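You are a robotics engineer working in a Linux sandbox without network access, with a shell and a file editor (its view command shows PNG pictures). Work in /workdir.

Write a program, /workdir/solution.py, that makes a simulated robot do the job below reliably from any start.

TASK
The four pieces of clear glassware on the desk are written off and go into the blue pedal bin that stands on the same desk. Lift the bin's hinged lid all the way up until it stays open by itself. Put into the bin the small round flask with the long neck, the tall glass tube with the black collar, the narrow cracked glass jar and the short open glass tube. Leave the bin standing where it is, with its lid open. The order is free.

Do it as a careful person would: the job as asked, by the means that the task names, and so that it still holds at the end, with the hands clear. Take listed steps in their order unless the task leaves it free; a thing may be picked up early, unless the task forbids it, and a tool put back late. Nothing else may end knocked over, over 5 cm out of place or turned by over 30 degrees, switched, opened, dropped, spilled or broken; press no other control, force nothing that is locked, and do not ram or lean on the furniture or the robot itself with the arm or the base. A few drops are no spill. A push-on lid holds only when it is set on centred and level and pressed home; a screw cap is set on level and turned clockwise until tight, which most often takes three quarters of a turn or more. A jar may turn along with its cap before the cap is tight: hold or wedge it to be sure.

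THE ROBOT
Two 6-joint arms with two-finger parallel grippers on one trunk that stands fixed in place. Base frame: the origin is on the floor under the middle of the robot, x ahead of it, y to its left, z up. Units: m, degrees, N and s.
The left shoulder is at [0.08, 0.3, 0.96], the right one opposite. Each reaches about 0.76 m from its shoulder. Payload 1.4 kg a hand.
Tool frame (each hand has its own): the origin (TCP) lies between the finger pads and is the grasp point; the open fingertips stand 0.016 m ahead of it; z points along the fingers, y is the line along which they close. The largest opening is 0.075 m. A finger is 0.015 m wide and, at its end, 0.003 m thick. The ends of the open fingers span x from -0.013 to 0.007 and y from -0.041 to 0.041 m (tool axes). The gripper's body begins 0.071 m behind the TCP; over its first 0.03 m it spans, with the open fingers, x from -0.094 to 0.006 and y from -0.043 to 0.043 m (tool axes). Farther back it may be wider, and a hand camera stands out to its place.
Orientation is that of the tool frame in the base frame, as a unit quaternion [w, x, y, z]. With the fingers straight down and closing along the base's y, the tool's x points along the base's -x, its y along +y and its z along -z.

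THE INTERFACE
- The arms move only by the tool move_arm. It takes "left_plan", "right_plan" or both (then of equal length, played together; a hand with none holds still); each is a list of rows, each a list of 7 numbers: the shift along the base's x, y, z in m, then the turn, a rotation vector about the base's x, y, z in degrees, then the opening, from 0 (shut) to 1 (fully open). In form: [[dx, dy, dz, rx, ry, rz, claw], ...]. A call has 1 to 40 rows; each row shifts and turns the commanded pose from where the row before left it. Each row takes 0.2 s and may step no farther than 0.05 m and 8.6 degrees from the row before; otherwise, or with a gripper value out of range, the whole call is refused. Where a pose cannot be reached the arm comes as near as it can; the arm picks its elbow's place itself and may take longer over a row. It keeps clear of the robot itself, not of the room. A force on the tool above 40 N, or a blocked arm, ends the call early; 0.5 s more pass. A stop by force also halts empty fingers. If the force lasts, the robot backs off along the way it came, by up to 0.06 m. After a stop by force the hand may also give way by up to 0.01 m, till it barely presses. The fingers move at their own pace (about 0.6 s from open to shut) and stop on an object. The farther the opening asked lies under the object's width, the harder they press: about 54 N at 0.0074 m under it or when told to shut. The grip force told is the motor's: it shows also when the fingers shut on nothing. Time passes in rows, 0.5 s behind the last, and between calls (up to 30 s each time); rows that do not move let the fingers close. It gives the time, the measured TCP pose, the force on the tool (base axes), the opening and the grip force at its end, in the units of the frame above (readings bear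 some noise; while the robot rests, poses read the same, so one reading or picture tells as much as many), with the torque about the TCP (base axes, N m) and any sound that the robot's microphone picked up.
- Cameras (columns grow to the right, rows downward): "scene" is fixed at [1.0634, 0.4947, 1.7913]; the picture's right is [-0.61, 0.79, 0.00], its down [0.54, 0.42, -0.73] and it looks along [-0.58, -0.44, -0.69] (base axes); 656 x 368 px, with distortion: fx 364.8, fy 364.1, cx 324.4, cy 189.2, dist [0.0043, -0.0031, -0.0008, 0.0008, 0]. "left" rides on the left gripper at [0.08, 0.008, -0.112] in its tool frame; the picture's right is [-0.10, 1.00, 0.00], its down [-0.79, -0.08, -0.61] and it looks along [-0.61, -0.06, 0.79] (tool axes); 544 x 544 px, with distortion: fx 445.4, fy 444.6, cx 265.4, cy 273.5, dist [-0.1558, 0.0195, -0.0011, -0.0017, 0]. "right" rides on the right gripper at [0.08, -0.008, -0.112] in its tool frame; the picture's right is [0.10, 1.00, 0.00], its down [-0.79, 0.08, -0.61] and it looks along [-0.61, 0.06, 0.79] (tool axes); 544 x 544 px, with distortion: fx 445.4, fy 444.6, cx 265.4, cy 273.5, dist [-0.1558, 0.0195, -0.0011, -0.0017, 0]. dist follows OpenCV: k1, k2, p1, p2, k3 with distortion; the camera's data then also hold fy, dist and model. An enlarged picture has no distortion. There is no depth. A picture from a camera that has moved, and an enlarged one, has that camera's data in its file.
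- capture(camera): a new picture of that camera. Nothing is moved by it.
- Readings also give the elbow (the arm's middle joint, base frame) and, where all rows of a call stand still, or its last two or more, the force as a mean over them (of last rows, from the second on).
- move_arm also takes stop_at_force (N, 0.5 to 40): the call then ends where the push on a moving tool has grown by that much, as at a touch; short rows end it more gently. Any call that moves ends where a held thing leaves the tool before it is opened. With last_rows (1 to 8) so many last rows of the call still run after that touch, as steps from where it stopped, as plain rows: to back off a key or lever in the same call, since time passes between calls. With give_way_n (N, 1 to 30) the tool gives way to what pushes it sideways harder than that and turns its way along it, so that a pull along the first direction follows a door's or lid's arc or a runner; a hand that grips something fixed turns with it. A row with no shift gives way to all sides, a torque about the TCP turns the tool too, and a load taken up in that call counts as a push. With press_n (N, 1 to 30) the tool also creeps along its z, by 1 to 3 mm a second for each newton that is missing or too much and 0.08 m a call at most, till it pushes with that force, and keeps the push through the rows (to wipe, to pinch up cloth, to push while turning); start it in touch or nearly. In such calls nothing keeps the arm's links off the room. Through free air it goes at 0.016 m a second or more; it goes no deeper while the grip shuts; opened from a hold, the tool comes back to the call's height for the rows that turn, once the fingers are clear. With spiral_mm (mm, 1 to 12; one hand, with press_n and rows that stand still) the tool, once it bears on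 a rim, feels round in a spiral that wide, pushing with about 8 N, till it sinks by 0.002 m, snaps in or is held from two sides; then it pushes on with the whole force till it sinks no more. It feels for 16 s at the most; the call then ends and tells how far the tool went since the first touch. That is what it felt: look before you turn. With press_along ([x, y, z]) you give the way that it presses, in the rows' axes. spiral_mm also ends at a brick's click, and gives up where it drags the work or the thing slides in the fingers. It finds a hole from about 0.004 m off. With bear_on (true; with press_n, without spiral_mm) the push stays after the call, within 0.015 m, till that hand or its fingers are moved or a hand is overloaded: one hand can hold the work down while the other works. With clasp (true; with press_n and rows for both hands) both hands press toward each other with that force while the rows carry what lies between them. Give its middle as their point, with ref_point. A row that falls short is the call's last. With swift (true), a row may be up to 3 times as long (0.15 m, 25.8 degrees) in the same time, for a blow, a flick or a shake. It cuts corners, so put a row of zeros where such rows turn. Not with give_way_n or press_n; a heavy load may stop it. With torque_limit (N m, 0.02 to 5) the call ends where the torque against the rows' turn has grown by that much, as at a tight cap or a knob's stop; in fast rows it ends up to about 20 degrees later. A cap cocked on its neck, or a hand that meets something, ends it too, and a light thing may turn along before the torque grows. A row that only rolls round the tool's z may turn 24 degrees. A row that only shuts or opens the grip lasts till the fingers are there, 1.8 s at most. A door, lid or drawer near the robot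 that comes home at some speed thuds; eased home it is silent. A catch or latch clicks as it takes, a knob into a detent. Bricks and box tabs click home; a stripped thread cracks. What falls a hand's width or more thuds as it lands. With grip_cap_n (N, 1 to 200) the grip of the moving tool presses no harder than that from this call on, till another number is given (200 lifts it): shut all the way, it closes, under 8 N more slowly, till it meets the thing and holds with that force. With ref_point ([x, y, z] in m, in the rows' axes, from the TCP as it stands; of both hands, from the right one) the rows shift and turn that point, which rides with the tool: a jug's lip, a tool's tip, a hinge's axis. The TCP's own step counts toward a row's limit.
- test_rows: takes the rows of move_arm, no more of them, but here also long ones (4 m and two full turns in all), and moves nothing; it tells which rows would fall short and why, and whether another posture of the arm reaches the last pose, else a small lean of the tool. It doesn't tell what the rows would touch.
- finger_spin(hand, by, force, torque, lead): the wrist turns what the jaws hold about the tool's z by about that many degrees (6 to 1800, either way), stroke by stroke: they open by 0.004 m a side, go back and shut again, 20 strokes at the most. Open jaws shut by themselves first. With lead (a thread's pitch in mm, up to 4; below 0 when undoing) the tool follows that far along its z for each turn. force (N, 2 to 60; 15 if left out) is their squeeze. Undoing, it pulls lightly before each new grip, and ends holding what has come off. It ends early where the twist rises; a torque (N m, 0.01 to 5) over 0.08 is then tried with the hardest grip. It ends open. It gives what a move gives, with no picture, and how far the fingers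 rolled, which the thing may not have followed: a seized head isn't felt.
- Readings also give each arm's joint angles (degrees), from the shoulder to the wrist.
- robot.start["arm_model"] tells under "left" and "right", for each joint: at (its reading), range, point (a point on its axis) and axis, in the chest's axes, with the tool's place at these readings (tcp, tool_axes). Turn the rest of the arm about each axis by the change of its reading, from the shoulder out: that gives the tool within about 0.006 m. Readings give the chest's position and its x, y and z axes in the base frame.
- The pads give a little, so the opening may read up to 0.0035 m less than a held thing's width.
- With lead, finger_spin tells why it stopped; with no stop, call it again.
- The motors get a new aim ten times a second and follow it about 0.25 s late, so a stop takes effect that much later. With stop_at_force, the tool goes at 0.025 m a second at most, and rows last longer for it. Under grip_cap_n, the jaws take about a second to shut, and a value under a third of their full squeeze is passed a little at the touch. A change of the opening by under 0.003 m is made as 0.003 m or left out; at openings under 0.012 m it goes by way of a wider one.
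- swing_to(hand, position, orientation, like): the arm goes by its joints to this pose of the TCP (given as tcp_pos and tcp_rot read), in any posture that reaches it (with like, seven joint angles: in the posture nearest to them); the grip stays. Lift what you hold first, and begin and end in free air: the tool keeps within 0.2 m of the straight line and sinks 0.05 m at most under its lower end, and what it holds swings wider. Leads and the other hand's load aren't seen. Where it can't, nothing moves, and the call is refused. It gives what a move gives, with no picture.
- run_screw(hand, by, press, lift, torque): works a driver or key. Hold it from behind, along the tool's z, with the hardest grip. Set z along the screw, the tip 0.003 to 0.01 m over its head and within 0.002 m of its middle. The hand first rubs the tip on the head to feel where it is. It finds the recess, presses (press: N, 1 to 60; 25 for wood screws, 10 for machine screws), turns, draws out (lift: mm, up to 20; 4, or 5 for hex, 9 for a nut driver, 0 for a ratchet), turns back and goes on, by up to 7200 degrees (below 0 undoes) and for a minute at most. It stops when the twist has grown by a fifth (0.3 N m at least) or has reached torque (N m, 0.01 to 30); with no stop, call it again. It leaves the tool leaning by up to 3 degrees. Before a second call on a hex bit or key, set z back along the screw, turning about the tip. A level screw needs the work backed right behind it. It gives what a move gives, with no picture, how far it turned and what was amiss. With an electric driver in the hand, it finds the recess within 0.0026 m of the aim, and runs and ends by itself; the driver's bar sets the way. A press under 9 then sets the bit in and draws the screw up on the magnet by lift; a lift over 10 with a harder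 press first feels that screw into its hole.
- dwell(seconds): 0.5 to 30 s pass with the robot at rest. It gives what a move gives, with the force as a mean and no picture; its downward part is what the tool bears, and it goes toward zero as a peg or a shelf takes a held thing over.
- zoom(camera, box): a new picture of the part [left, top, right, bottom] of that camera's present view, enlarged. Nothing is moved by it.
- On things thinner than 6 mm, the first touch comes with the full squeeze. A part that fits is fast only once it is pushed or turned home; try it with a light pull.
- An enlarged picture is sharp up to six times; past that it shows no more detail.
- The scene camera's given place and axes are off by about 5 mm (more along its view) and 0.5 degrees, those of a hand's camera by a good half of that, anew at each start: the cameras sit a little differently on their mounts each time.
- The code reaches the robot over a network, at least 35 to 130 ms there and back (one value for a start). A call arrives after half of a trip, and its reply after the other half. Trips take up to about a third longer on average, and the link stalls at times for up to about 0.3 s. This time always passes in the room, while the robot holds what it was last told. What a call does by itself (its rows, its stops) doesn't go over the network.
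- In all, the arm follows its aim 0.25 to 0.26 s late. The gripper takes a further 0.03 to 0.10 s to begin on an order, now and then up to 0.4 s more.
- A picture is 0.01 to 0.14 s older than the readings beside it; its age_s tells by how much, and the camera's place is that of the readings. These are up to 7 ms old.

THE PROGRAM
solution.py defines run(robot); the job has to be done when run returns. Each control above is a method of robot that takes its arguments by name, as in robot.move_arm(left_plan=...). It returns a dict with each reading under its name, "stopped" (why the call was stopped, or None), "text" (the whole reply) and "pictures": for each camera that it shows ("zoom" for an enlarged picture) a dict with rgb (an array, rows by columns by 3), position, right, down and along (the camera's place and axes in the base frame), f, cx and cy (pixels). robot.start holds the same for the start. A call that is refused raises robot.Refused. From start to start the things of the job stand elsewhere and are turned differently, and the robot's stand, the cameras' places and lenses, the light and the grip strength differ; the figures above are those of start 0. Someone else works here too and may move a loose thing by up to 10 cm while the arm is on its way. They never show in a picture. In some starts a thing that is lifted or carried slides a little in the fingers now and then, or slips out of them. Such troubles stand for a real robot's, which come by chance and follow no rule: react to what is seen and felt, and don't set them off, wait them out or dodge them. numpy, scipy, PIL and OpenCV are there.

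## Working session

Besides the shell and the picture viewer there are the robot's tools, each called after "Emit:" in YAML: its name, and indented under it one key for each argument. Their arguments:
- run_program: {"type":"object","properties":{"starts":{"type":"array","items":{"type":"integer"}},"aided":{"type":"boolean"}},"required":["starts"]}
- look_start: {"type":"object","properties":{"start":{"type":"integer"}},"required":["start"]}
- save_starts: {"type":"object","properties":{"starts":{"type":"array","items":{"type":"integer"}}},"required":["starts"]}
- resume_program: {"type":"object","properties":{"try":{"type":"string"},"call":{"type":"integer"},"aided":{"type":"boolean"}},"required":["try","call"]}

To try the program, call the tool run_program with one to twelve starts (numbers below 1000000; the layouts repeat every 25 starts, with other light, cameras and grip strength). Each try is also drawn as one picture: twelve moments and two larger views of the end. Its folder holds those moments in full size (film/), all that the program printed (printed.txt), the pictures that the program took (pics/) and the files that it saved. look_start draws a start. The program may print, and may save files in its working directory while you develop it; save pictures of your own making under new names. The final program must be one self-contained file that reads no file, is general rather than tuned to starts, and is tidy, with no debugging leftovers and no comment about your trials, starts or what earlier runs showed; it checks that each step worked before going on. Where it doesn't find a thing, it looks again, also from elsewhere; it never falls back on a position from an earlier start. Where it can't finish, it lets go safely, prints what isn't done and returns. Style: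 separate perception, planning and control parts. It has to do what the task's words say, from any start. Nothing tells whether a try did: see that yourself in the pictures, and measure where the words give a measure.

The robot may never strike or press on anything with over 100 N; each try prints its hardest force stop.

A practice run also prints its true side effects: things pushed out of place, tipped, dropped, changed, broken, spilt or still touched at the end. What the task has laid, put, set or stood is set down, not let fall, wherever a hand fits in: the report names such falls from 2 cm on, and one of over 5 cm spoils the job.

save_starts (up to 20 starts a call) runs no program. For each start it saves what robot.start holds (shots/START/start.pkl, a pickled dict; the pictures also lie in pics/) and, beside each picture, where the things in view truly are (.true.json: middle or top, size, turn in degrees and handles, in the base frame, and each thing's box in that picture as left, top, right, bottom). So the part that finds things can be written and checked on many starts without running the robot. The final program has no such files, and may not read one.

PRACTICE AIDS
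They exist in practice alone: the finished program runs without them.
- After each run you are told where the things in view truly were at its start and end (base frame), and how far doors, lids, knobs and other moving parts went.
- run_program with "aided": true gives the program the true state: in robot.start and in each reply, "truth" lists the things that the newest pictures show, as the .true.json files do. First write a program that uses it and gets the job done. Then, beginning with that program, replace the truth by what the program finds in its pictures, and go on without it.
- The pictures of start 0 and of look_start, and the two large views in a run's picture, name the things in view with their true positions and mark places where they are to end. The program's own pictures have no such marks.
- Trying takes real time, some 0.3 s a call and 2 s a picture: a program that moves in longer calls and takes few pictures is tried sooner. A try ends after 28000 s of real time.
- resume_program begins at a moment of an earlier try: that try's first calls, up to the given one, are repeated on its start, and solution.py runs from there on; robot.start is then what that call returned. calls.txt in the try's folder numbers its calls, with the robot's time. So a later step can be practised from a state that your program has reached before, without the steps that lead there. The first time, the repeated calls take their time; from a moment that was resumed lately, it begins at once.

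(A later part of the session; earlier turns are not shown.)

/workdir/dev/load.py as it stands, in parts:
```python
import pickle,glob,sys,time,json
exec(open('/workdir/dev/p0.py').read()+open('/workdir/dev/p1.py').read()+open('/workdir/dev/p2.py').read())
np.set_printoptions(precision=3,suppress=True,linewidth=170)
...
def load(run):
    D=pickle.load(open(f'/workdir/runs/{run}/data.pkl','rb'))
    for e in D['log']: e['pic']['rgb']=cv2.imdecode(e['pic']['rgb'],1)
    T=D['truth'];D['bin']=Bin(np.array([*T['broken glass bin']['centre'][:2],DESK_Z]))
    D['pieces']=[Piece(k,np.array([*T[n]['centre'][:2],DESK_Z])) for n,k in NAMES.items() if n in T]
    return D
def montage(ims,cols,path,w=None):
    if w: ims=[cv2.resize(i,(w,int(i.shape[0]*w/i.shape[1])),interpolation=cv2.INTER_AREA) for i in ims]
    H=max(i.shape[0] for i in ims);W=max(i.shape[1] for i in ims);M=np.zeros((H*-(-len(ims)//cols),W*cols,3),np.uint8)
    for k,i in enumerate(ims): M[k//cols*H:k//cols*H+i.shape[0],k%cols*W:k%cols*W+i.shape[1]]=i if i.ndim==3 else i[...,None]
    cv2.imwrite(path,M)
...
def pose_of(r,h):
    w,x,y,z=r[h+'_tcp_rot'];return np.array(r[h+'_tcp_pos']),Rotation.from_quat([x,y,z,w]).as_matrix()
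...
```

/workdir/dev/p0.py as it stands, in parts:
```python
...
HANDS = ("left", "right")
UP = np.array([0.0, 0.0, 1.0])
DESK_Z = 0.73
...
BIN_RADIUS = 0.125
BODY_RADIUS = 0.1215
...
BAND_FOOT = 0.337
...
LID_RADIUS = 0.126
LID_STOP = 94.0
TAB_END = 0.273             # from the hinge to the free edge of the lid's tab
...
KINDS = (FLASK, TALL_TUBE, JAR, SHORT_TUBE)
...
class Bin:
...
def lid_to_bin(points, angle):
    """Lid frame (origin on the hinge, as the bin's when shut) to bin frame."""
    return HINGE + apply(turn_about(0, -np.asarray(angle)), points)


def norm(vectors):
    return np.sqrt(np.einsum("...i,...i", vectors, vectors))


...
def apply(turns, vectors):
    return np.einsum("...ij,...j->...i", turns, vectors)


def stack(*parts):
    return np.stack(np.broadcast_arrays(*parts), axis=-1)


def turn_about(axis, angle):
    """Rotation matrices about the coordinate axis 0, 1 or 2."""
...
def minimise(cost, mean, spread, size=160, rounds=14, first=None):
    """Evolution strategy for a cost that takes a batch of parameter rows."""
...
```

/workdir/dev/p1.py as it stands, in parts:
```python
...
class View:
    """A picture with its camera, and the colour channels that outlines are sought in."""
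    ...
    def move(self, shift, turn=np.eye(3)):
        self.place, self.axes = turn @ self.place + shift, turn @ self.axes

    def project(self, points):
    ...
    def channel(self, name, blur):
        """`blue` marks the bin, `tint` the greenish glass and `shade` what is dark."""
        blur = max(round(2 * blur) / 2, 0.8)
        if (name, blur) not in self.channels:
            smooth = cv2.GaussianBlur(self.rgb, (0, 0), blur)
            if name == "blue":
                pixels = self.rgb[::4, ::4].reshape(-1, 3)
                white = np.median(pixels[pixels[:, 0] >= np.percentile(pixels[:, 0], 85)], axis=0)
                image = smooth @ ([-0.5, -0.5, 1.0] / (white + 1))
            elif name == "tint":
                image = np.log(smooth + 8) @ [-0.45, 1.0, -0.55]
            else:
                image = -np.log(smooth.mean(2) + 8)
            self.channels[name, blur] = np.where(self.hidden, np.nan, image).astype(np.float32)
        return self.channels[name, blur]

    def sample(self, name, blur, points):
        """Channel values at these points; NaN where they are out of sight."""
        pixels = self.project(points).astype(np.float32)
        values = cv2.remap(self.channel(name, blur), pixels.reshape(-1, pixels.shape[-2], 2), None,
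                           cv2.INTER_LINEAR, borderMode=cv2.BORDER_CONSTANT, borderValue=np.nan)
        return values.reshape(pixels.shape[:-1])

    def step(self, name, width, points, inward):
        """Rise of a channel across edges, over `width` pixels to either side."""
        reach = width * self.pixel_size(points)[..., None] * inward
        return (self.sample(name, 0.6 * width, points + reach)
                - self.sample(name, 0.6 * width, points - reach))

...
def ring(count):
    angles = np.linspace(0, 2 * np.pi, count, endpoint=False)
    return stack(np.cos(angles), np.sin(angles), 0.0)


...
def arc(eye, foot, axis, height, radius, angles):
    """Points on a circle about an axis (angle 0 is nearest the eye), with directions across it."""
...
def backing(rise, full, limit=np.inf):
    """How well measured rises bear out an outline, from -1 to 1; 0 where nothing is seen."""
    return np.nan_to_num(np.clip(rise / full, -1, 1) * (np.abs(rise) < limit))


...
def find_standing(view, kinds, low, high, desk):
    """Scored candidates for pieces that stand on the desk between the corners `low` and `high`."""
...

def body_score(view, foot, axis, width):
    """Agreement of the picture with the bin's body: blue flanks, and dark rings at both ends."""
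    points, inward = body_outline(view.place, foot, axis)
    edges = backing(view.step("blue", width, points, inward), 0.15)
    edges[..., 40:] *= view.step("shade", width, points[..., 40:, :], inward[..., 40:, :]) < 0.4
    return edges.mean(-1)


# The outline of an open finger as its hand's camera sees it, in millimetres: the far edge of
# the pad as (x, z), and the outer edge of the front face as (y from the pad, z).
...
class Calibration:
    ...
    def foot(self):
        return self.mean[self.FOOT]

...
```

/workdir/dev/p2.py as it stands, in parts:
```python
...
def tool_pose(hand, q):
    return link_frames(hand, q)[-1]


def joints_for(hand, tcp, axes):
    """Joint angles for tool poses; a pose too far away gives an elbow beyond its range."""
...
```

View /workdir/tmp/m.png

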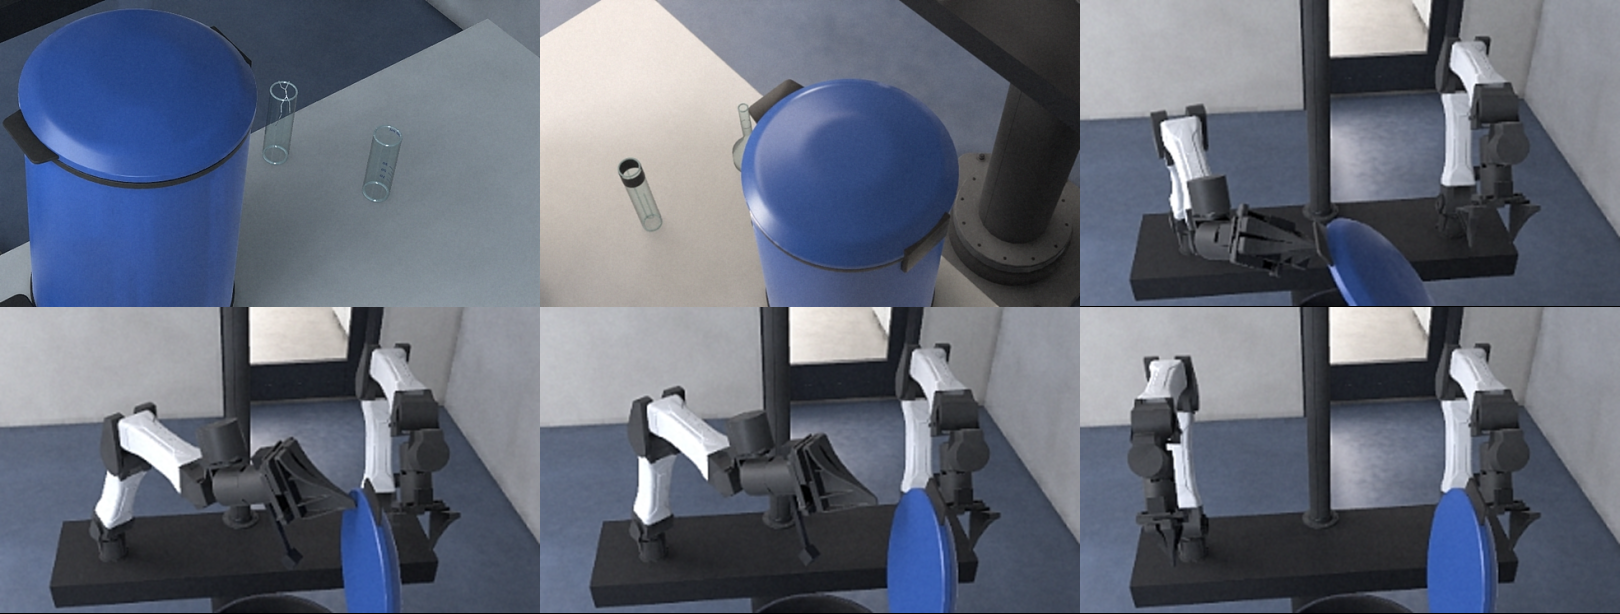

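```bash
cd /workdir; python3 - <<'E'
s=open('dev/p1.py').read()
s=s.replace("image = -np.log(smooth.mean(2) + 8)","image = -np.log(smooth.max(2) + 8)")
s=s.replace("inward[..., 40:, :]) < 0.4","inward[..., 40:, :]) < 0.2")
s=s.replace('''# The outline of an open finger''','''def fit_bin_foot(view, desk):
    """Where the bin stands on the desk, and the score of that fit."""
    x, y = np.meshgrid(np.arange(0.45, 0.9, 0.015), np.arange(-0.6, 0.6, 0.015))
    feet = stack(x.ravel(), y.ravel(), desk)
    best = feet[body_score(view, feet, UP, 4.0).argmax(), :2]
    for width, spread in ((3.0, 0.008), (1.2, 0.002)):
        best, cost = minimise(lambda p: -body_score(view, stack(*p.T, desk), UP, width, full=0.3),
                              best, [spread, spread], size=48, rounds=8)
    return np.array([*best, desk]), -cost


def fit_lid(view, bin_):
    """The bin with the heading and lid angle that the picture shows, and the score of that fit."""
    shell = np.vstack([radius * ring(32) + [0.0, -BIN_RADIUS, height] for radius, height in LID_RINGS])
    tab = stack(np.linspace(-0.025, 0.025, 5), 0.01 - TAB_END, 0.005)
    compass = ring(24)[:, :2]

    def score(p, width):
        turns = turn_about(2, p[:, :1])
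        lid, dark = (bin_.foot + apply(turns, lid_to_bin(part, p[:, 1:])) for part in (shell, tab))
        edge = np.take_along_axis(lid, (view.project(lid) @ compass.T).argmax(1)[..., None], 1)
        outline = backing(view.step("blue", width, edge, -compass @ view.axes[:, :2].T), 0.3)
        beside = [view.sample("shade", 1.0, dark + s * 0.065 * turns[..., 0]) for s in (-1, 1)]
        contrast = backing(view.sample("shade", 1.0, dark) - np.maximum(*beside), 0.5)
        return outline.mean(1) + 0.15 * contrast.mean(1) - 5e-5 * (p[:, 0] - bin_.heading) ** 2

    headings, angles = np.meshgrid(bin_.heading + np.arange(-40, 41, 5), np.arange(0, 100, 2.5))
    grid = stack(headings.ravel(), angles.ravel())
    best, cost = minimise(lambda p: -score(p, 1.5), grid[score(grid, 3.0).argmax()], [3, 2],
                          size=48, rounds=8)
    return replace(bin_, heading=best[0], lid=float(np.clip(best[1], 0, LID_STOP))), -cost


# The outline of an open finger''')
s=s.replace("def body_score(view, foot, axis, width):","def body_score(view, foot, axis, width, full=0.15):").replace('width, points, inward), 0.15)','width, points, inward), full)')
open('dev/p1.py','w').write(s)
s=open('dev/p0.py').read()
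s=s.replace("LID_STOP = 94.0","LID_RINGS = ((0.126, 0.0), (0.124, 0.008), (0.10, 0.02), (0.06, 0.028))     # radius, height\nLID_STOP = 94.0")
open('dev/p0.py','w').write(s)
E
cat > dev/t.py <<'E'
exec(open('/workdir/dev/load.py').read())
R=[];t=time.time()
for s in range(40):
    S=pickle.load(open(f'shots/{s}/start.pkl','rb'));v=View(S['pictures']['scene'])
    T=[x for x in json.load(open(f'shots/{s}/pics/000_scene.true.json'))['things'] if x['name']=='broken glass bin'][0]
    f,sc=fit_bin_foot(v,DESK_Z);b,ls=fit_lid(v,Bin(f));R.append([*((f[:2]-T['centre'][:2])*1000),sc,b.heading,b.lid,ls])
R=np.array(R);print((time.time()-t)/40);np.set_printoptions(precision=2,linewidth=250)
for c in range(6): print(R[:,c].round(2 if c in(2,5) else 0).tolist())
for e in pickle.load(open('runs/010_start3/log.pkl','rb')):
    if e['tag']=='scene':
        v=View(e['pics']['scene']);f,sc=fit_bin_foot(v,DESK_Z);b,ls=fit_lid(v,Bin(f));T=e['truth'];print(((f[:2]-T['broken glass bin']['centre'][:2])*1000).round(1),'%.2f  %.1f (%.1f) %.1f (%.1f) %.2f'%(sc,b.heading,T['broken glass bin']['yaw'],b.lid,T['broken glass bin lid']['now'],ls))
E
python3 dev/t.py
```

```text
0.21457723379135132
[2.0, -1.0, -8.0, -16.0, -9.0, 2.0, 3.0, 8.0, 6.0, 6.0, -1.0, -0.0, -1.0, 8.0, 11.0, 3.0, -2.0, -6.0, -3.0, -6.0, -4.0, 8.0, 13.0, -1.0, 7.0, -8.0, 182.0, 0.0, 19.0, 5.0, 2.0, -5.0, -13.0, -1.0, -0.0, -5.0, -1.0, -3.0, 1.0, 22.0]
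[1.0, 1.0, 2.0, 11.0, 10.0, 2.0, 7.0, 1.0, -1.0, 5.0, -19.0, -6.0, 1.0, -6.0, 10.0, 8.0, -1.0, 5.0, 5.0, -7.0, 1.0, -4.0, 0.0, -3.0, 2.0, 4.0, -167.0, 3.0, 10.0, 0.0, -3.0, 0.0, -6.0, 2.0, 1.0, -4.0, -4.0, 1.0, 8.0, 4.0]
[0.39, 0.47, 0.41, 0.41, 0.21, 0.27, 0.31, 0.23, 0.48, 0.4, 0.37, 0.29, 0.24, 0.37, 0.37, 0.28, 0.25, 0.28, 0.2, 0.43, 0.24, 0.25, 0.35, 0.22, 0.22, 0.32, 0.14, 0.46, 0.36, 0.38, 0.31, 0.39, 0.23, 0.38, 0.38, 0.31, 0.32, 0.29, 0.25, 0.38]
[-3.0, 2.0, 3.0, 4.0, 39.0, -4.0, 1.0, -1.0, 1.0, 3.0, 0.0, -38.0, -0.0, -4.0, 2.0, -1.0, -1.0, 2.0, 0.0, 12.0, 1.0, 1.0, -0.0, -1.0, -11.0, 2.0, 5.0, 4.0, 2.0, 3.0, -0.0, 2.0, 34.0, -23.0, 0.0, 2.0, -40.0, -3.0, -1.0, 3.0]
[1.0, 1.0, 2.0, 3.0, 0.0, 0.0, 3.0, 0.0, 2.0, 3.0, 1.0, 3.0, 1.0, 0.0, 2.0, 1.0, 1.0, 2.0, 0.0, 2.0, 3.0, 1.0, 1.0, 1.0, 0.0, 2.0, 29.0, 2.0, 1.0, 2.0, 2.0, 2.0, 0.0, 2.0, 1.0, 2.0, 2.0, 0.0, 1.0, 3.0]
[0.51, 0.68, 0.64, 0.66, 0.45, 0.47, 0.5, 0.36, 0.59, 0.66, 0.52, 0.34, 0.52, 0.48, 0.52, 0.51, 0.67, 0.43, 0.55, 0.49, 0.54, 0.68, 0.52, 0.63, 0.38, 0.51, 0.13, 0.66, 0.52, 0.54, 0.46, 0.56, 0.53, 0.46, 0.53, 0.55, 0.42, 0.44, 0.57, 0.52]
[-16.1  11.4] 0.41  4.0 (0.0) 2.8 (-0.0) 0.66
[-16.8  11.5] 0.45  0.5 (0.0) 6.1 (5.3) 0.66
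[-17.3  11.4] 0.46  -5.4 (1.0) 24.6 (23.0) 0.53
[-17.6  11.4] 0.46  1.0 (1.0) 48.8 (47.8) 0.30
[-17.4  11.4] 0.45  1.6 (1.0) 74.7 (74.4) 0.36
[-17.6  11.5] 0.45  0.9 (1.0) 88.3 (87.5) 0.64
[-16.7  11.1] 0.45  0.5 (0.0) 94.0 (94.0) 0.60
[-16.8  11.1] 0.45  0.1 (0.0) 93.9 (94.0) 0.75
[-16.7  11.2] 0.46  0.2 (0.0) 93.9 (94.0) 0.78
[-16.7  11.2] 0.45  0.3 (0.0) 93.9 (94.0) 0.77
[-16.8  11.3] 0.45  0.2 (0.0) 93.8 (94.0) 0.77
[-16.7  11.2] 0.45  0.2 (0.0) 93.9 (94.0) 0.78<string>:361: RuntimeWarning: invalid value encountered in arccos
```

```bash
cd /workdir; cat > dev/t.py <<'E'
exec(open('/workdir/dev/load.py').read())
ims=[]
for s in(26,4,11,32,36,18,24,33):
    S=pickle.load(open(f'shots/{s}/start.pkl','rb'));v=View(S['pictures']['scene'])
    T=[x for x in json.load(open(f'shots/{s}/pics/000_scene.true.json'))['things'] if x['name']=='broken glass bin'][0]
    u=v.project(np.array([*T['centre'][:2],.93])).astype(int);im=cv2.copyMakeBorder(v.rgb[...,::-1].astype(np.uint8),100,100,100,100,0)
    ims.append(cv2.resize(im[u[1]:u[1]+200,u[0]:u[0]+200],None,fx=2,fy=2,interpolation=cv2.INTER_CUBIC));print(s,v.place)
montage(ims,4,'tmp/m.png')
E
python3 dev/t.py
```

```text
26 [0.029 0.481 1.919]
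4 [-0.068  0.722  2.052]
11 [1.149 0.403 1.641]
32 [0.015 0.499 1.885]
36 [1.024 0.59  2.12 ]
18 [0.149 0.916 2.033]
24 [1.034 0.54  2.174]
33 [ 1.118 -0.294  1.868]
```

View /workdir/tmp/m.png

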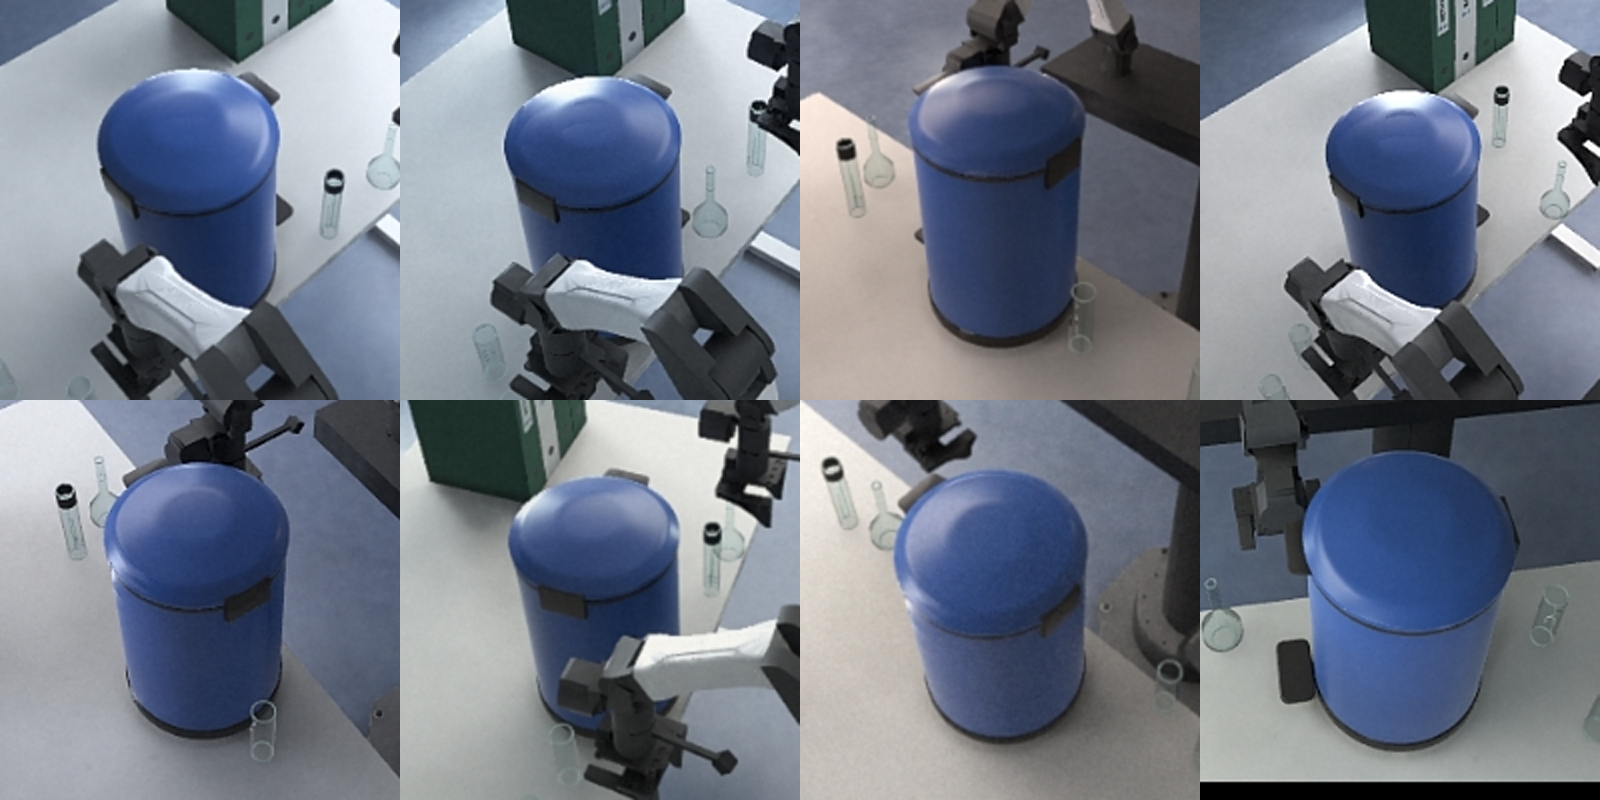

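```bash
cd /workdir; python3 - <<'E'
s=open('dev/p1.py').read()
a=s.index('def fit_bin_foot');b=s.index('# The outline of an open finger')
s=s[:a]+'''def fit_bin_foot(view, desk):
    """Where the bin stands on the desk, and the score of that fit."""
    x, y = np.meshgrid(np.arange(0.45, 0.9, 0.015), np.arange(-0.6, 0.6, 0.015))
    feet = stack(x.ravel(), y.ravel(), desk)
    feet = feet[norm((feet - view.place)[:, :2]) > 0.2]
    wall = np.concatenate([arc(view.place, feet, UP, height, BODY_RADIUS, np.linspace(-1, 1, 5))[0]
                           for height in np.linspace(0.05, 0.32, 6)], 1)
    blue = backing(view.sample("blue", 2.0, wall), 0.25).mean(1)
    best = feet[(blue + body_score(view, feet, UP, 3.0)).argmax(), :2]
    for width, spread in ((1.8, 0.012), (1.2, 0.002)):
        best, cost = minimise(lambda p: -body_score(view, stack(*p.T, desk), UP, width, full=0.3),
                              best, [spread, spread], size=48, rounds=8, first=400)
    return np.array([*best, desk]), -cost


def fit_lid(view, bin_):
    """The bin with the heading and lid angle that the picture shows, and the score of that fit."""
    shell = np.vstack([radius * ring(32) + [0.0, -BIN_RADIUS, height] for radius, height in LID_RINGS])
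    across = np.array([-0.06, -0.03, -0.015, 0.0, 0.015, 0.03, 0.06])
    tab, pedal = stack(across, 0.01 - TAB_END, 0.005), stack(across, -0.155, 0.035)
    hinge = stack(across, np.sqrt(0.127 ** 2 - across ** 2), BAND_FOOT - 0.008)
    compass = ring(24)[:, :2]

    def score(p, width):
        def placed(local):
            return bin_.foot + apply(turn_about(2, p[:, :1]), local)

        lid = placed(lid_to_bin(shell, p[:, 1:]))
        edge = np.take_along_axis(lid, (view.project(lid) @ compass.T).argmax(1)[..., None], 1)
        total = backing(view.step("blue", width, edge, -compass @ view.axes[:, :2].T), 0.3).mean(1)
        for black_part in (lid_to_bin(tab, p[:, 1:]), pedal, hinge):
            shade = view.sample("shade", 1.0, placed(black_part))
            contrast = shade[:, 1:-1] - np.maximum(shade[:, :1], shade[:, -1:])
            total += 0.12 * np.maximum(backing(contrast, 0.6).mean(1), 0)
        return total - 0.003 * np.abs(p[:, 0] - bin_.heading)

    headings, angles = np.meshgrid(bin_.heading + np.arange(-40, 41, 5), np.arange(0, 100, 2.5))
    grid = stack(headings.ravel(), angles.ravel())
    best, cost = minimise(lambda p: -score(p, 1.5), grid[score(grid, 3.0).argmax()], [3, 2],
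                          size=48, rounds=8)
    return replace(bin_, heading=best[0], lid=float(np.clip(best[1], 0, LID_STOP))), -cost


'''+s[b:]
open('dev/p1.py','w').write(s)
E
cat > dev/t.py <<'E'
exec(open('/workdir/dev/load.py').read())
R=[];t=time.time()
for s in range(40):
    S=pickle.load(open(f'shots/{s}/start.pkl','rb'));v=View(S['pictures']['scene'])
    T=[x for x in json.load(open(f'shots/{s}/pics/000_scene.true.json'))['things'] if x['name']=='broken glass bin'][0]
    f,sc=fit_bin_foot(v,DESK_Z);b,ls=fit_lid(v,Bin(f));R.append([*((f[:2]-T['centre'][:2])*1000),sc*100,b.heading,b.lid,ls*100])
R=np.array(R);print((time.time()-t)/40)
for c in range(6): print(*R[:,c].round().astype(int))
ims=[]
for s in(0,1,2,4,5,6):
    D=load(f'015_start{s}');b=D['bin'];v=View(D['log'][0]['pic']);f,sc=fit_bin_foot(v,DESK_Z);C=[];t=time.time()
    for e in D['log']:
        if e['tag']=='tile':
            v=View(e['pic']);v.move(b.foot-f);C+=find_standing(v,KINDS,(.44,b.foot[1]-.5),(.86,b.foot[1]+.5),DESK_Z)
    print(s,'%.1fs'%(time.time()-t))
    for p in D['pieces']:
        near=[(c.kind.name[:2],round(float(sc),2),int(norm(c.foot-p.foot)*1000)) for c,sc in C if norm(c.foot-p.foot)<.03];print('  ',p.kind.name[:2],sorted(near,key=lambda x:-x[1])[:4])
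    print('   false',sorted([(round(float(sc),2),c.kind.name[:2]) for c,sc in C if min(norm(c.foot-p.foot) for p in D['pieces'])>.03])[::-1][:4])
E
python3 dev/t.py
```

```text
0.23955920338630676
2 -1 -8 -16 71 2 -43 7 6 6 -1 0 3 8 11 3 178 -7 80 -6 -81 166 13 33 -83 -8 182 0 19 5 2 -5 177 -1 0 -5 -1 -3 1 21
1 1 3 11 -95 2 -24 1 -1 5 -19 -6 -202 -6 10 8 -128 5 -119 -7 -31 -151 0 -124 -156 4 -167 3 9 0 -3 0 -150 2 1 -4 -4 2 8 4
39 47 40 41 15 27 19 23 48 40 37 29 10 37 37 28 11 28 11 43 17 10 35 13 11 32 14 46 36 38 31 39 11 38 39 31 32 29 25 38
1 2 -2 -1 -5 1 -3 0 0 -3 3 0 14 6 0 3 8 4 -12 -1 36 -10 0 -2 -4 14 5 2 2 0 5 2 7 1 0 1 0 -3 0 3
1 1 2 2 8 0 0 0 2 3 2 3 94 1 2 2 66 2 93 1 0 9 1 79 24 3 31 2 1 2 3 2 37 2 1 2 2 1 1 3
49 76 79 79 11 47 33 44 69 73 65 39 9 54 64 64 6 50 9 61 8 6 65 4 10 54 15 77 62 54 45 65 9 56 62 68 53 49 58 65
0 5.7s
   fl [('fl', 0.57, 1), ('fl', 0.5, 1)]
   ta [('ta', 0.55, 1), ('ta', 0.54, 2), ('ta', 0.31, 26), ('ta', 0.28, 26)]
   cr [('cr', 0.54, 2), ('sh', 0.32, 2), ('ta', 0.29, 27), ('sh', 0.28, 11)]
   sh [('sh', 0.53, 2), ('cr', 0.35, 2)]
   false [(0.31, 'cr'), (0.3, 'ta'), (0.3, 'sh'), (0.3, 'cr')]
1 3.8s
   fl [('fl', 0.57, 7)]
   ta [('ta', 0.24, 4), ('ta', 0.2, 5)]
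   cr [('cr', 0.66, 4), ('sh', 0.49, 15), ('ta', 0.26, 2)]
   sh [('sh', 0.5, 6), ('cr', 0.35, 6), ('sh', 0.34, 5), ('cr', 0.29, 5)]
   false [(0.29, 'ta'), (0.28, 'ta'), (0.28, 'sh'), (0.28, 'cr')]
2 4.3s
   fl [('fl', 0.45, 2), ('fl', 0.45, 2)]
   ta [('ta', 0.52, 3), ('ta', 0.51, 5), ('fl', 0.15, 11), ('cr', 0.12, 4)]
   cr [('cr', 0.58, 6), ('cr', 0.58, 6), ('sh', 0.35, 7), ('sh', 0.34, 7)]
   sh [('sh', 0.48, 4), ('sh', 0.47, 3), ('cr', 0.36, 4), ('cr', 0.34, 4)]
   false [(0.3, 'sh'), (0.29, 'sh'), (0.28, 'cr'), (0.28, 'cr')]
4 3.9s
   fl []
   ta []
   cr []
   sh []
   false [(0.59, 'fl'), (0.54, 'sh'), (0.54, 'cr'), (0.53, 'sh')]
5 3.9s
   fl []
   ta [('ta', 0.51, 5), ('ta', 0.3, 23), ('cr', 0.13, 4)]
   cr [('cr', 0.55, 1), ('cr', 0.52, 1), ('sh', 0.41, 7), ('sh', 0.38, 7)]
   sh [('sh', 0.42, 2), ('sh', 0.41, 2), ('cr', 0.35, 2), ('cr', 0.35, 2)]
   false [(0.3, 'sh'), (0.29, 'cr'), (0.28, 'sh'), (0.28, 'cr')]
6 3.8s
   fl []
   ta [('cr', 0.09, 23)]
   cr []
   sh []
   false [(0.75, 'fl'), (0.63, 'cr'), (0.63, 'cr'), (0.57, 'ta')]
```

```bash
cd /workdir; python3 - <<'E'
s=open('dev/p1.py').read()
a=s.index('    x, y = np.meshgrid(np.arange(0.45, 0.9');b=s.index('    return np.array([*best, desk])')
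s=s[:a]+'''    x, y = np.meshgrid(np.arange(0.45, 0.9, 0.005), np.arange(-0.6, 0.6, 0.005))
    feet = stack(x.ravel(), y.ravel(), desk)
    feet = feet[norm((feet - view.place)[:, :2]) > 0.3]
    wall = arc(view.place, feet, UP, 0.3, BODY_RADIUS, np.linspace(-1, 1, 7))[0]
    feet = feet[np.argsort(-backing(view.sample("blue", 2.0, wall), 0.25).mean(1))[:3000]]
    best, cost = minimise(lambda p: -body_score(view, stack(*p.T, desk), UP, 1.2, full=0.3),
                          feet[body_score(view, feet, UP, 1.6).argmax(), :2], [0.003, 0.003],
                          size=48, rounds=8)
'''+s[b:]
open('dev/p1.py','w').write(s)
E
python3 dev/t.py
```

```text
0.22776437401771546
2 -1 -8 -16 -9 2 3 7 6 6 -1 0 -2 8 11 3 -2 -6 -3 -6 -4 8 13 -1 7 -8 7 0 19 5 2 -5 -13 -1 0 -5 -1 -3 1 22
1 1 2 11 10 2 7 1 -1 5 -19 -6 1 -6 10 8 0 6 4 -7 1 -2 0 -3 2 4 4 3 10 0 -3 0 -6 2 1 -4 -4 1 8 4
39 47 41 41 21 27 31 23 48 40 37 29 24 37 37 28 25 28 20 43 24 25 35 22 22 32 19 46 36 38 31 39 23 38 39 31 32 29 25 38
1 2 0 -1 4 1 5 0 0 -3 3 0 0 6 0 3 0 4 1 -1 1 1 0 0 -1 14 -1 2 2 0 0 2 -10 1 1 1 0 -3 0 3
1 1 2 2 0 1 3 0 2 3 2 3 1 1 2 2 1 2 0 1 2 1 1 1 0 2 0 2 1 2 2 2 0 2 2 2 2 1 1 3
49 76 79 79 44 47 63 44 69 73 65 39 57 54 64 64 64 49 60 61 66 63 64 63 46 54 52 77 62 54 45 65 47 56 62 68 52 50 58 65
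0 3.9s
   fl [('fl', 0.57, 1), ('fl', 0.5, 1)]
   ta [('ta', 0.55, 1), ('ta', 0.53, 1), ('ta', 0.31, 26), ('ta', 0.28, 26)]
   cr [('cr', 0.54, 2), ('sh', 0.33, 10), ('ta', 0.29, 27), ('sh', 0.28, 11)]
   sh [('sh', 0.53, 2), ('cr', 0.35, 2)]
   false [(0.31, 'cr'), (0.3, 'ta'), (0.3, 'sh'), (0.3, 'cr')]
1 3.3s
   fl [('fl', 0.57, 7)]
   ta [('ta', 0.24, 4), ('ta', 0.2, 5)]
   cr [('cr', 0.66, 3), ('sh', 0.49, 14), ('ta', 0.26, 2)]
   sh [('sh', 0.5, 6), ('cr', 0.35, 6), ('sh', 0.34, 5), ('cr', 0.29, 5)]
   false [(0.3, 'ta'), (0.28, 'sh'), (0.28, 'cr'), (0.27, 'cr')]
2 4.1s
   fl [('fl', 0.45, 2), ('fl', 0.45, 2)]
   ta [('ta', 0.53, 5), ('ta', 0.51, 5), ('ta', 0.28, 14), ('fl', 0.15, 13)]
   cr [('cr', 0.58, 5), ('cr', 0.58, 5), ('sh', 0.35, 8), ('sh', 0.34, 7)]
   sh [('sh', 0.48, 3), ('sh', 0.47, 3), ('cr', 0.36, 3), ('cr', 0.34, 4)]
   false [(0.3, 'sh'), (0.29, 'sh'), (0.28, 'cr'), (0.27, 'ta')]
4 4.1s
   fl [('fl', 0.59, 0), ('fl', 0.53, 0)]
   ta [('ta', 0.52, 1), ('ta', 0.3, 28), ('sh', 0.11, 1)]
   cr [('cr', 0.53, 3), ('cr', 0.52, 3), ('sh', 0.35, 7), ('sh', 0.32, 3)]
   sh [('sh', 0.54, 3), ('sh', 0.53, 3), ('cr', 0.4, 2), ('cr', 0.38, 2)]
   false [(0.26, 'sh'), (0.25, 'ta'), (0.25, 'sh'), (0.25, 'cr')]
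5 3.8s
   fl []
   ta [('ta', 0.52, 5), ('ta', 0.3, 23), ('cr', 0.13, 4)]
   cr [('cr', 0.55, 1), ('cr', 0.52, 1), ('sh', 0.41, 7), ('sh', 0.38, 7)]
   sh [('sh', 0.42, 2), ('sh', 0.41, 2), ('cr', 0.35, 2), ('cr', 0.35, 2)]
   false [(0.3, 'sh'), (0.29, 'cr'), (0.28, 'sh'), (0.28, 'cr')]
6 4.1s
   fl [('fl', 0.74, 2)]
   ta [('ta', 0.57, 2), ('ta', 0.54, 2), ('ta', 0.26, 24), ('ta', 0.25, 20)]
   cr [('cr', 0.63, 4), ('cr', 0.62, 4), ('sh', 0.44, 12), ('sh', 0.4, 12)]
   sh [('sh', 0.51, 3), ('cr', 0.31, 3), ('ta', 0.12, 5)]
   false [(0.29, 'ta'), (0.26, 'ta'), (0.25, 'sh'), (0.25, 'sh')]
```

```bash
cd /workdir; cat > dev/t.py <<'E'
exec(open('/workdir/dev/load.py').read())
for s in(0,2,5):
    D=load(f'015_start{s}')
    for h in HANDS:
        E=[e for e in D['log'] if e['cam']==h];J=np.array([e['reading'][h+'_joint angles'] for e in E]);Q=np.array([joints_for(h,*pose_of(e['reading'],h)) for e in E])
        A=J[:,[0,1,3,4,5,6]]-[0,0,0,0,90,0];sg=np.sign((A*Q).sum(0));d=A*sg-Q
        tcp=tool_pose(h,A*sg)[0]-np.array([pose_of(e['reading'],h)[0] for e in E]);cam=tool_pose(h,A*sg);cam=cam[0]+cam[1]@[.08,.008*(1 if h=='left' else -1),-.1117]-np.array([e['pic']['position'] for e in E])
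        lag=np.array([joints_for(h,*e['aim']) for e in E])-Q
        print(s,h,sg,d.mean(0).round(2),d.std(0).round(2),'tcp',(tcp.mean(0)*1000).round(1),(tcp.std(0)*1000).round(1),'cam',(cam.mean(0)*1000).round(1),(cam.std(0)*1000).round(1),'\n    lag',lag.mean(0).round(1),lag.std(0).round(1))
print(D['truth']['cracked jar'],D['truth']['broken glass bin lid'])
E
python3 dev/t.py
```

```text
0 left [-1.  1.  1.  1. -1. -1.] [ 0.01 -0.01 -0.02  0.01 -0.   -0.01] [0.05 0.07 0.05 0.05 0.09 0.1 ] tcp [0.1 0.  0.1] [0.2 0.1 0.2] cam [0.1 0.  0.2] [0.2 0.1 0.2] 
    lag [-0.   0.  -0.  -0.1 -0.1 -0.1] [0.3 0.3 0.5 0.4 0.4 0.3]
0 right [1. 1. 1. 1. 1. 1.] [ 0.03 -0.   -0.05  0.04  0.01  0.01] [0.04 0.11 0.2  0.12 0.1  0.06] tcp [-0.   0.1  0.3] [0.3 0.1 0.2] cam [-0.2  1.   0.2] [0.3 0.3 0.3] 
    lag [-0.   0.3 -0.1 -0.1 -0.   0. ] [0.2 0.6 0.9 0.7 0.4 0.3]
2 left [-1.  1.  1.  1. -1. -1.] [ 0.    0.01 -0.01  0.01  0.03  0.01] [0.03 0.08 0.13 0.12 0.06 0.04] tcp [ 0.  -0.1 -0. ] [0.2 0.2 0.4] cam [-0.1  0.2  0. ] [0.2 0.3 0.4] 
    lag [-0.1  0.2 -0.2 -0.  -0.1 -0. ] [0.2 0.7 0.9 0.7 0.4 0.3]
2 right [1. 1. 1. 1. 1. 1.] [-0.01  0.01 -0.04  0.03 -0.03  0.01] [0.04 0.07 0.1  0.11 0.05 0.05] tcp [0.  0.  0.1] [0.2 0.2 0.3] cam [ 0.5 -1.3 -0. ] [0.2 0.2 0.2] 
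    lag [ 0.  -0.   0.2 -0.3  0.1  0.1] [0.3 0.4 0.5 0.4 0.5 0.3]
5 left [-1.  1.  1.  1. -1. -1.] [ 0.01  0.02 -0.06  0.05 -0.01  0.03] [0.05 0.09 0.12 0.09 0.1  0.08] tcp [0.  0.1 0.2] [0.2 0.2 0.2] cam [0.3 0.1 0.2] [0.2 0.3 0.1] 
    lag [-0.1  0.1  0.1 -0.1 -0.1 -0.2] [0.3 0.5 0.5 0.6 0.4 0.3]
5 right [1. 1. 1. 1. 1. 1.] [-0.01  0.02 -0.04  0.02 -0.    0.01] [0.06 0.03 0.07 0.08 0.08 0.05] tcp [ 0.  -0.1  0.1] [0.1 0.2 0.3] cam [-0.8  0.9 -0.2] [0.1 0.2 0.2] 
    lag [-0.1  0.2 -0.4  0.3  0.  -0. ] [0.4 0.5 0.7 0.6 0.6 0.4]
{'name': 'cracked jar', 'centre': [0.482, 0.331, 0.792], 'size': [0.036, 0.036, 0.125], 'yaw': 87.0, 'tilt': 0, 'foot_top_z': [0.73, 0.855]} {'name': 'broken glass bin lid', 'centre': [0.59, 0.049, 1.093], 'handles': [[0.59, -0.087, 1.081]], 'moves': 'turns', 'axis': [-1.0, 0.0, 0.0], 'pivot': [0.59, 0.175, 1.079], 'now': -0.0, 'shut_open': [0.0, 94.0]}
```

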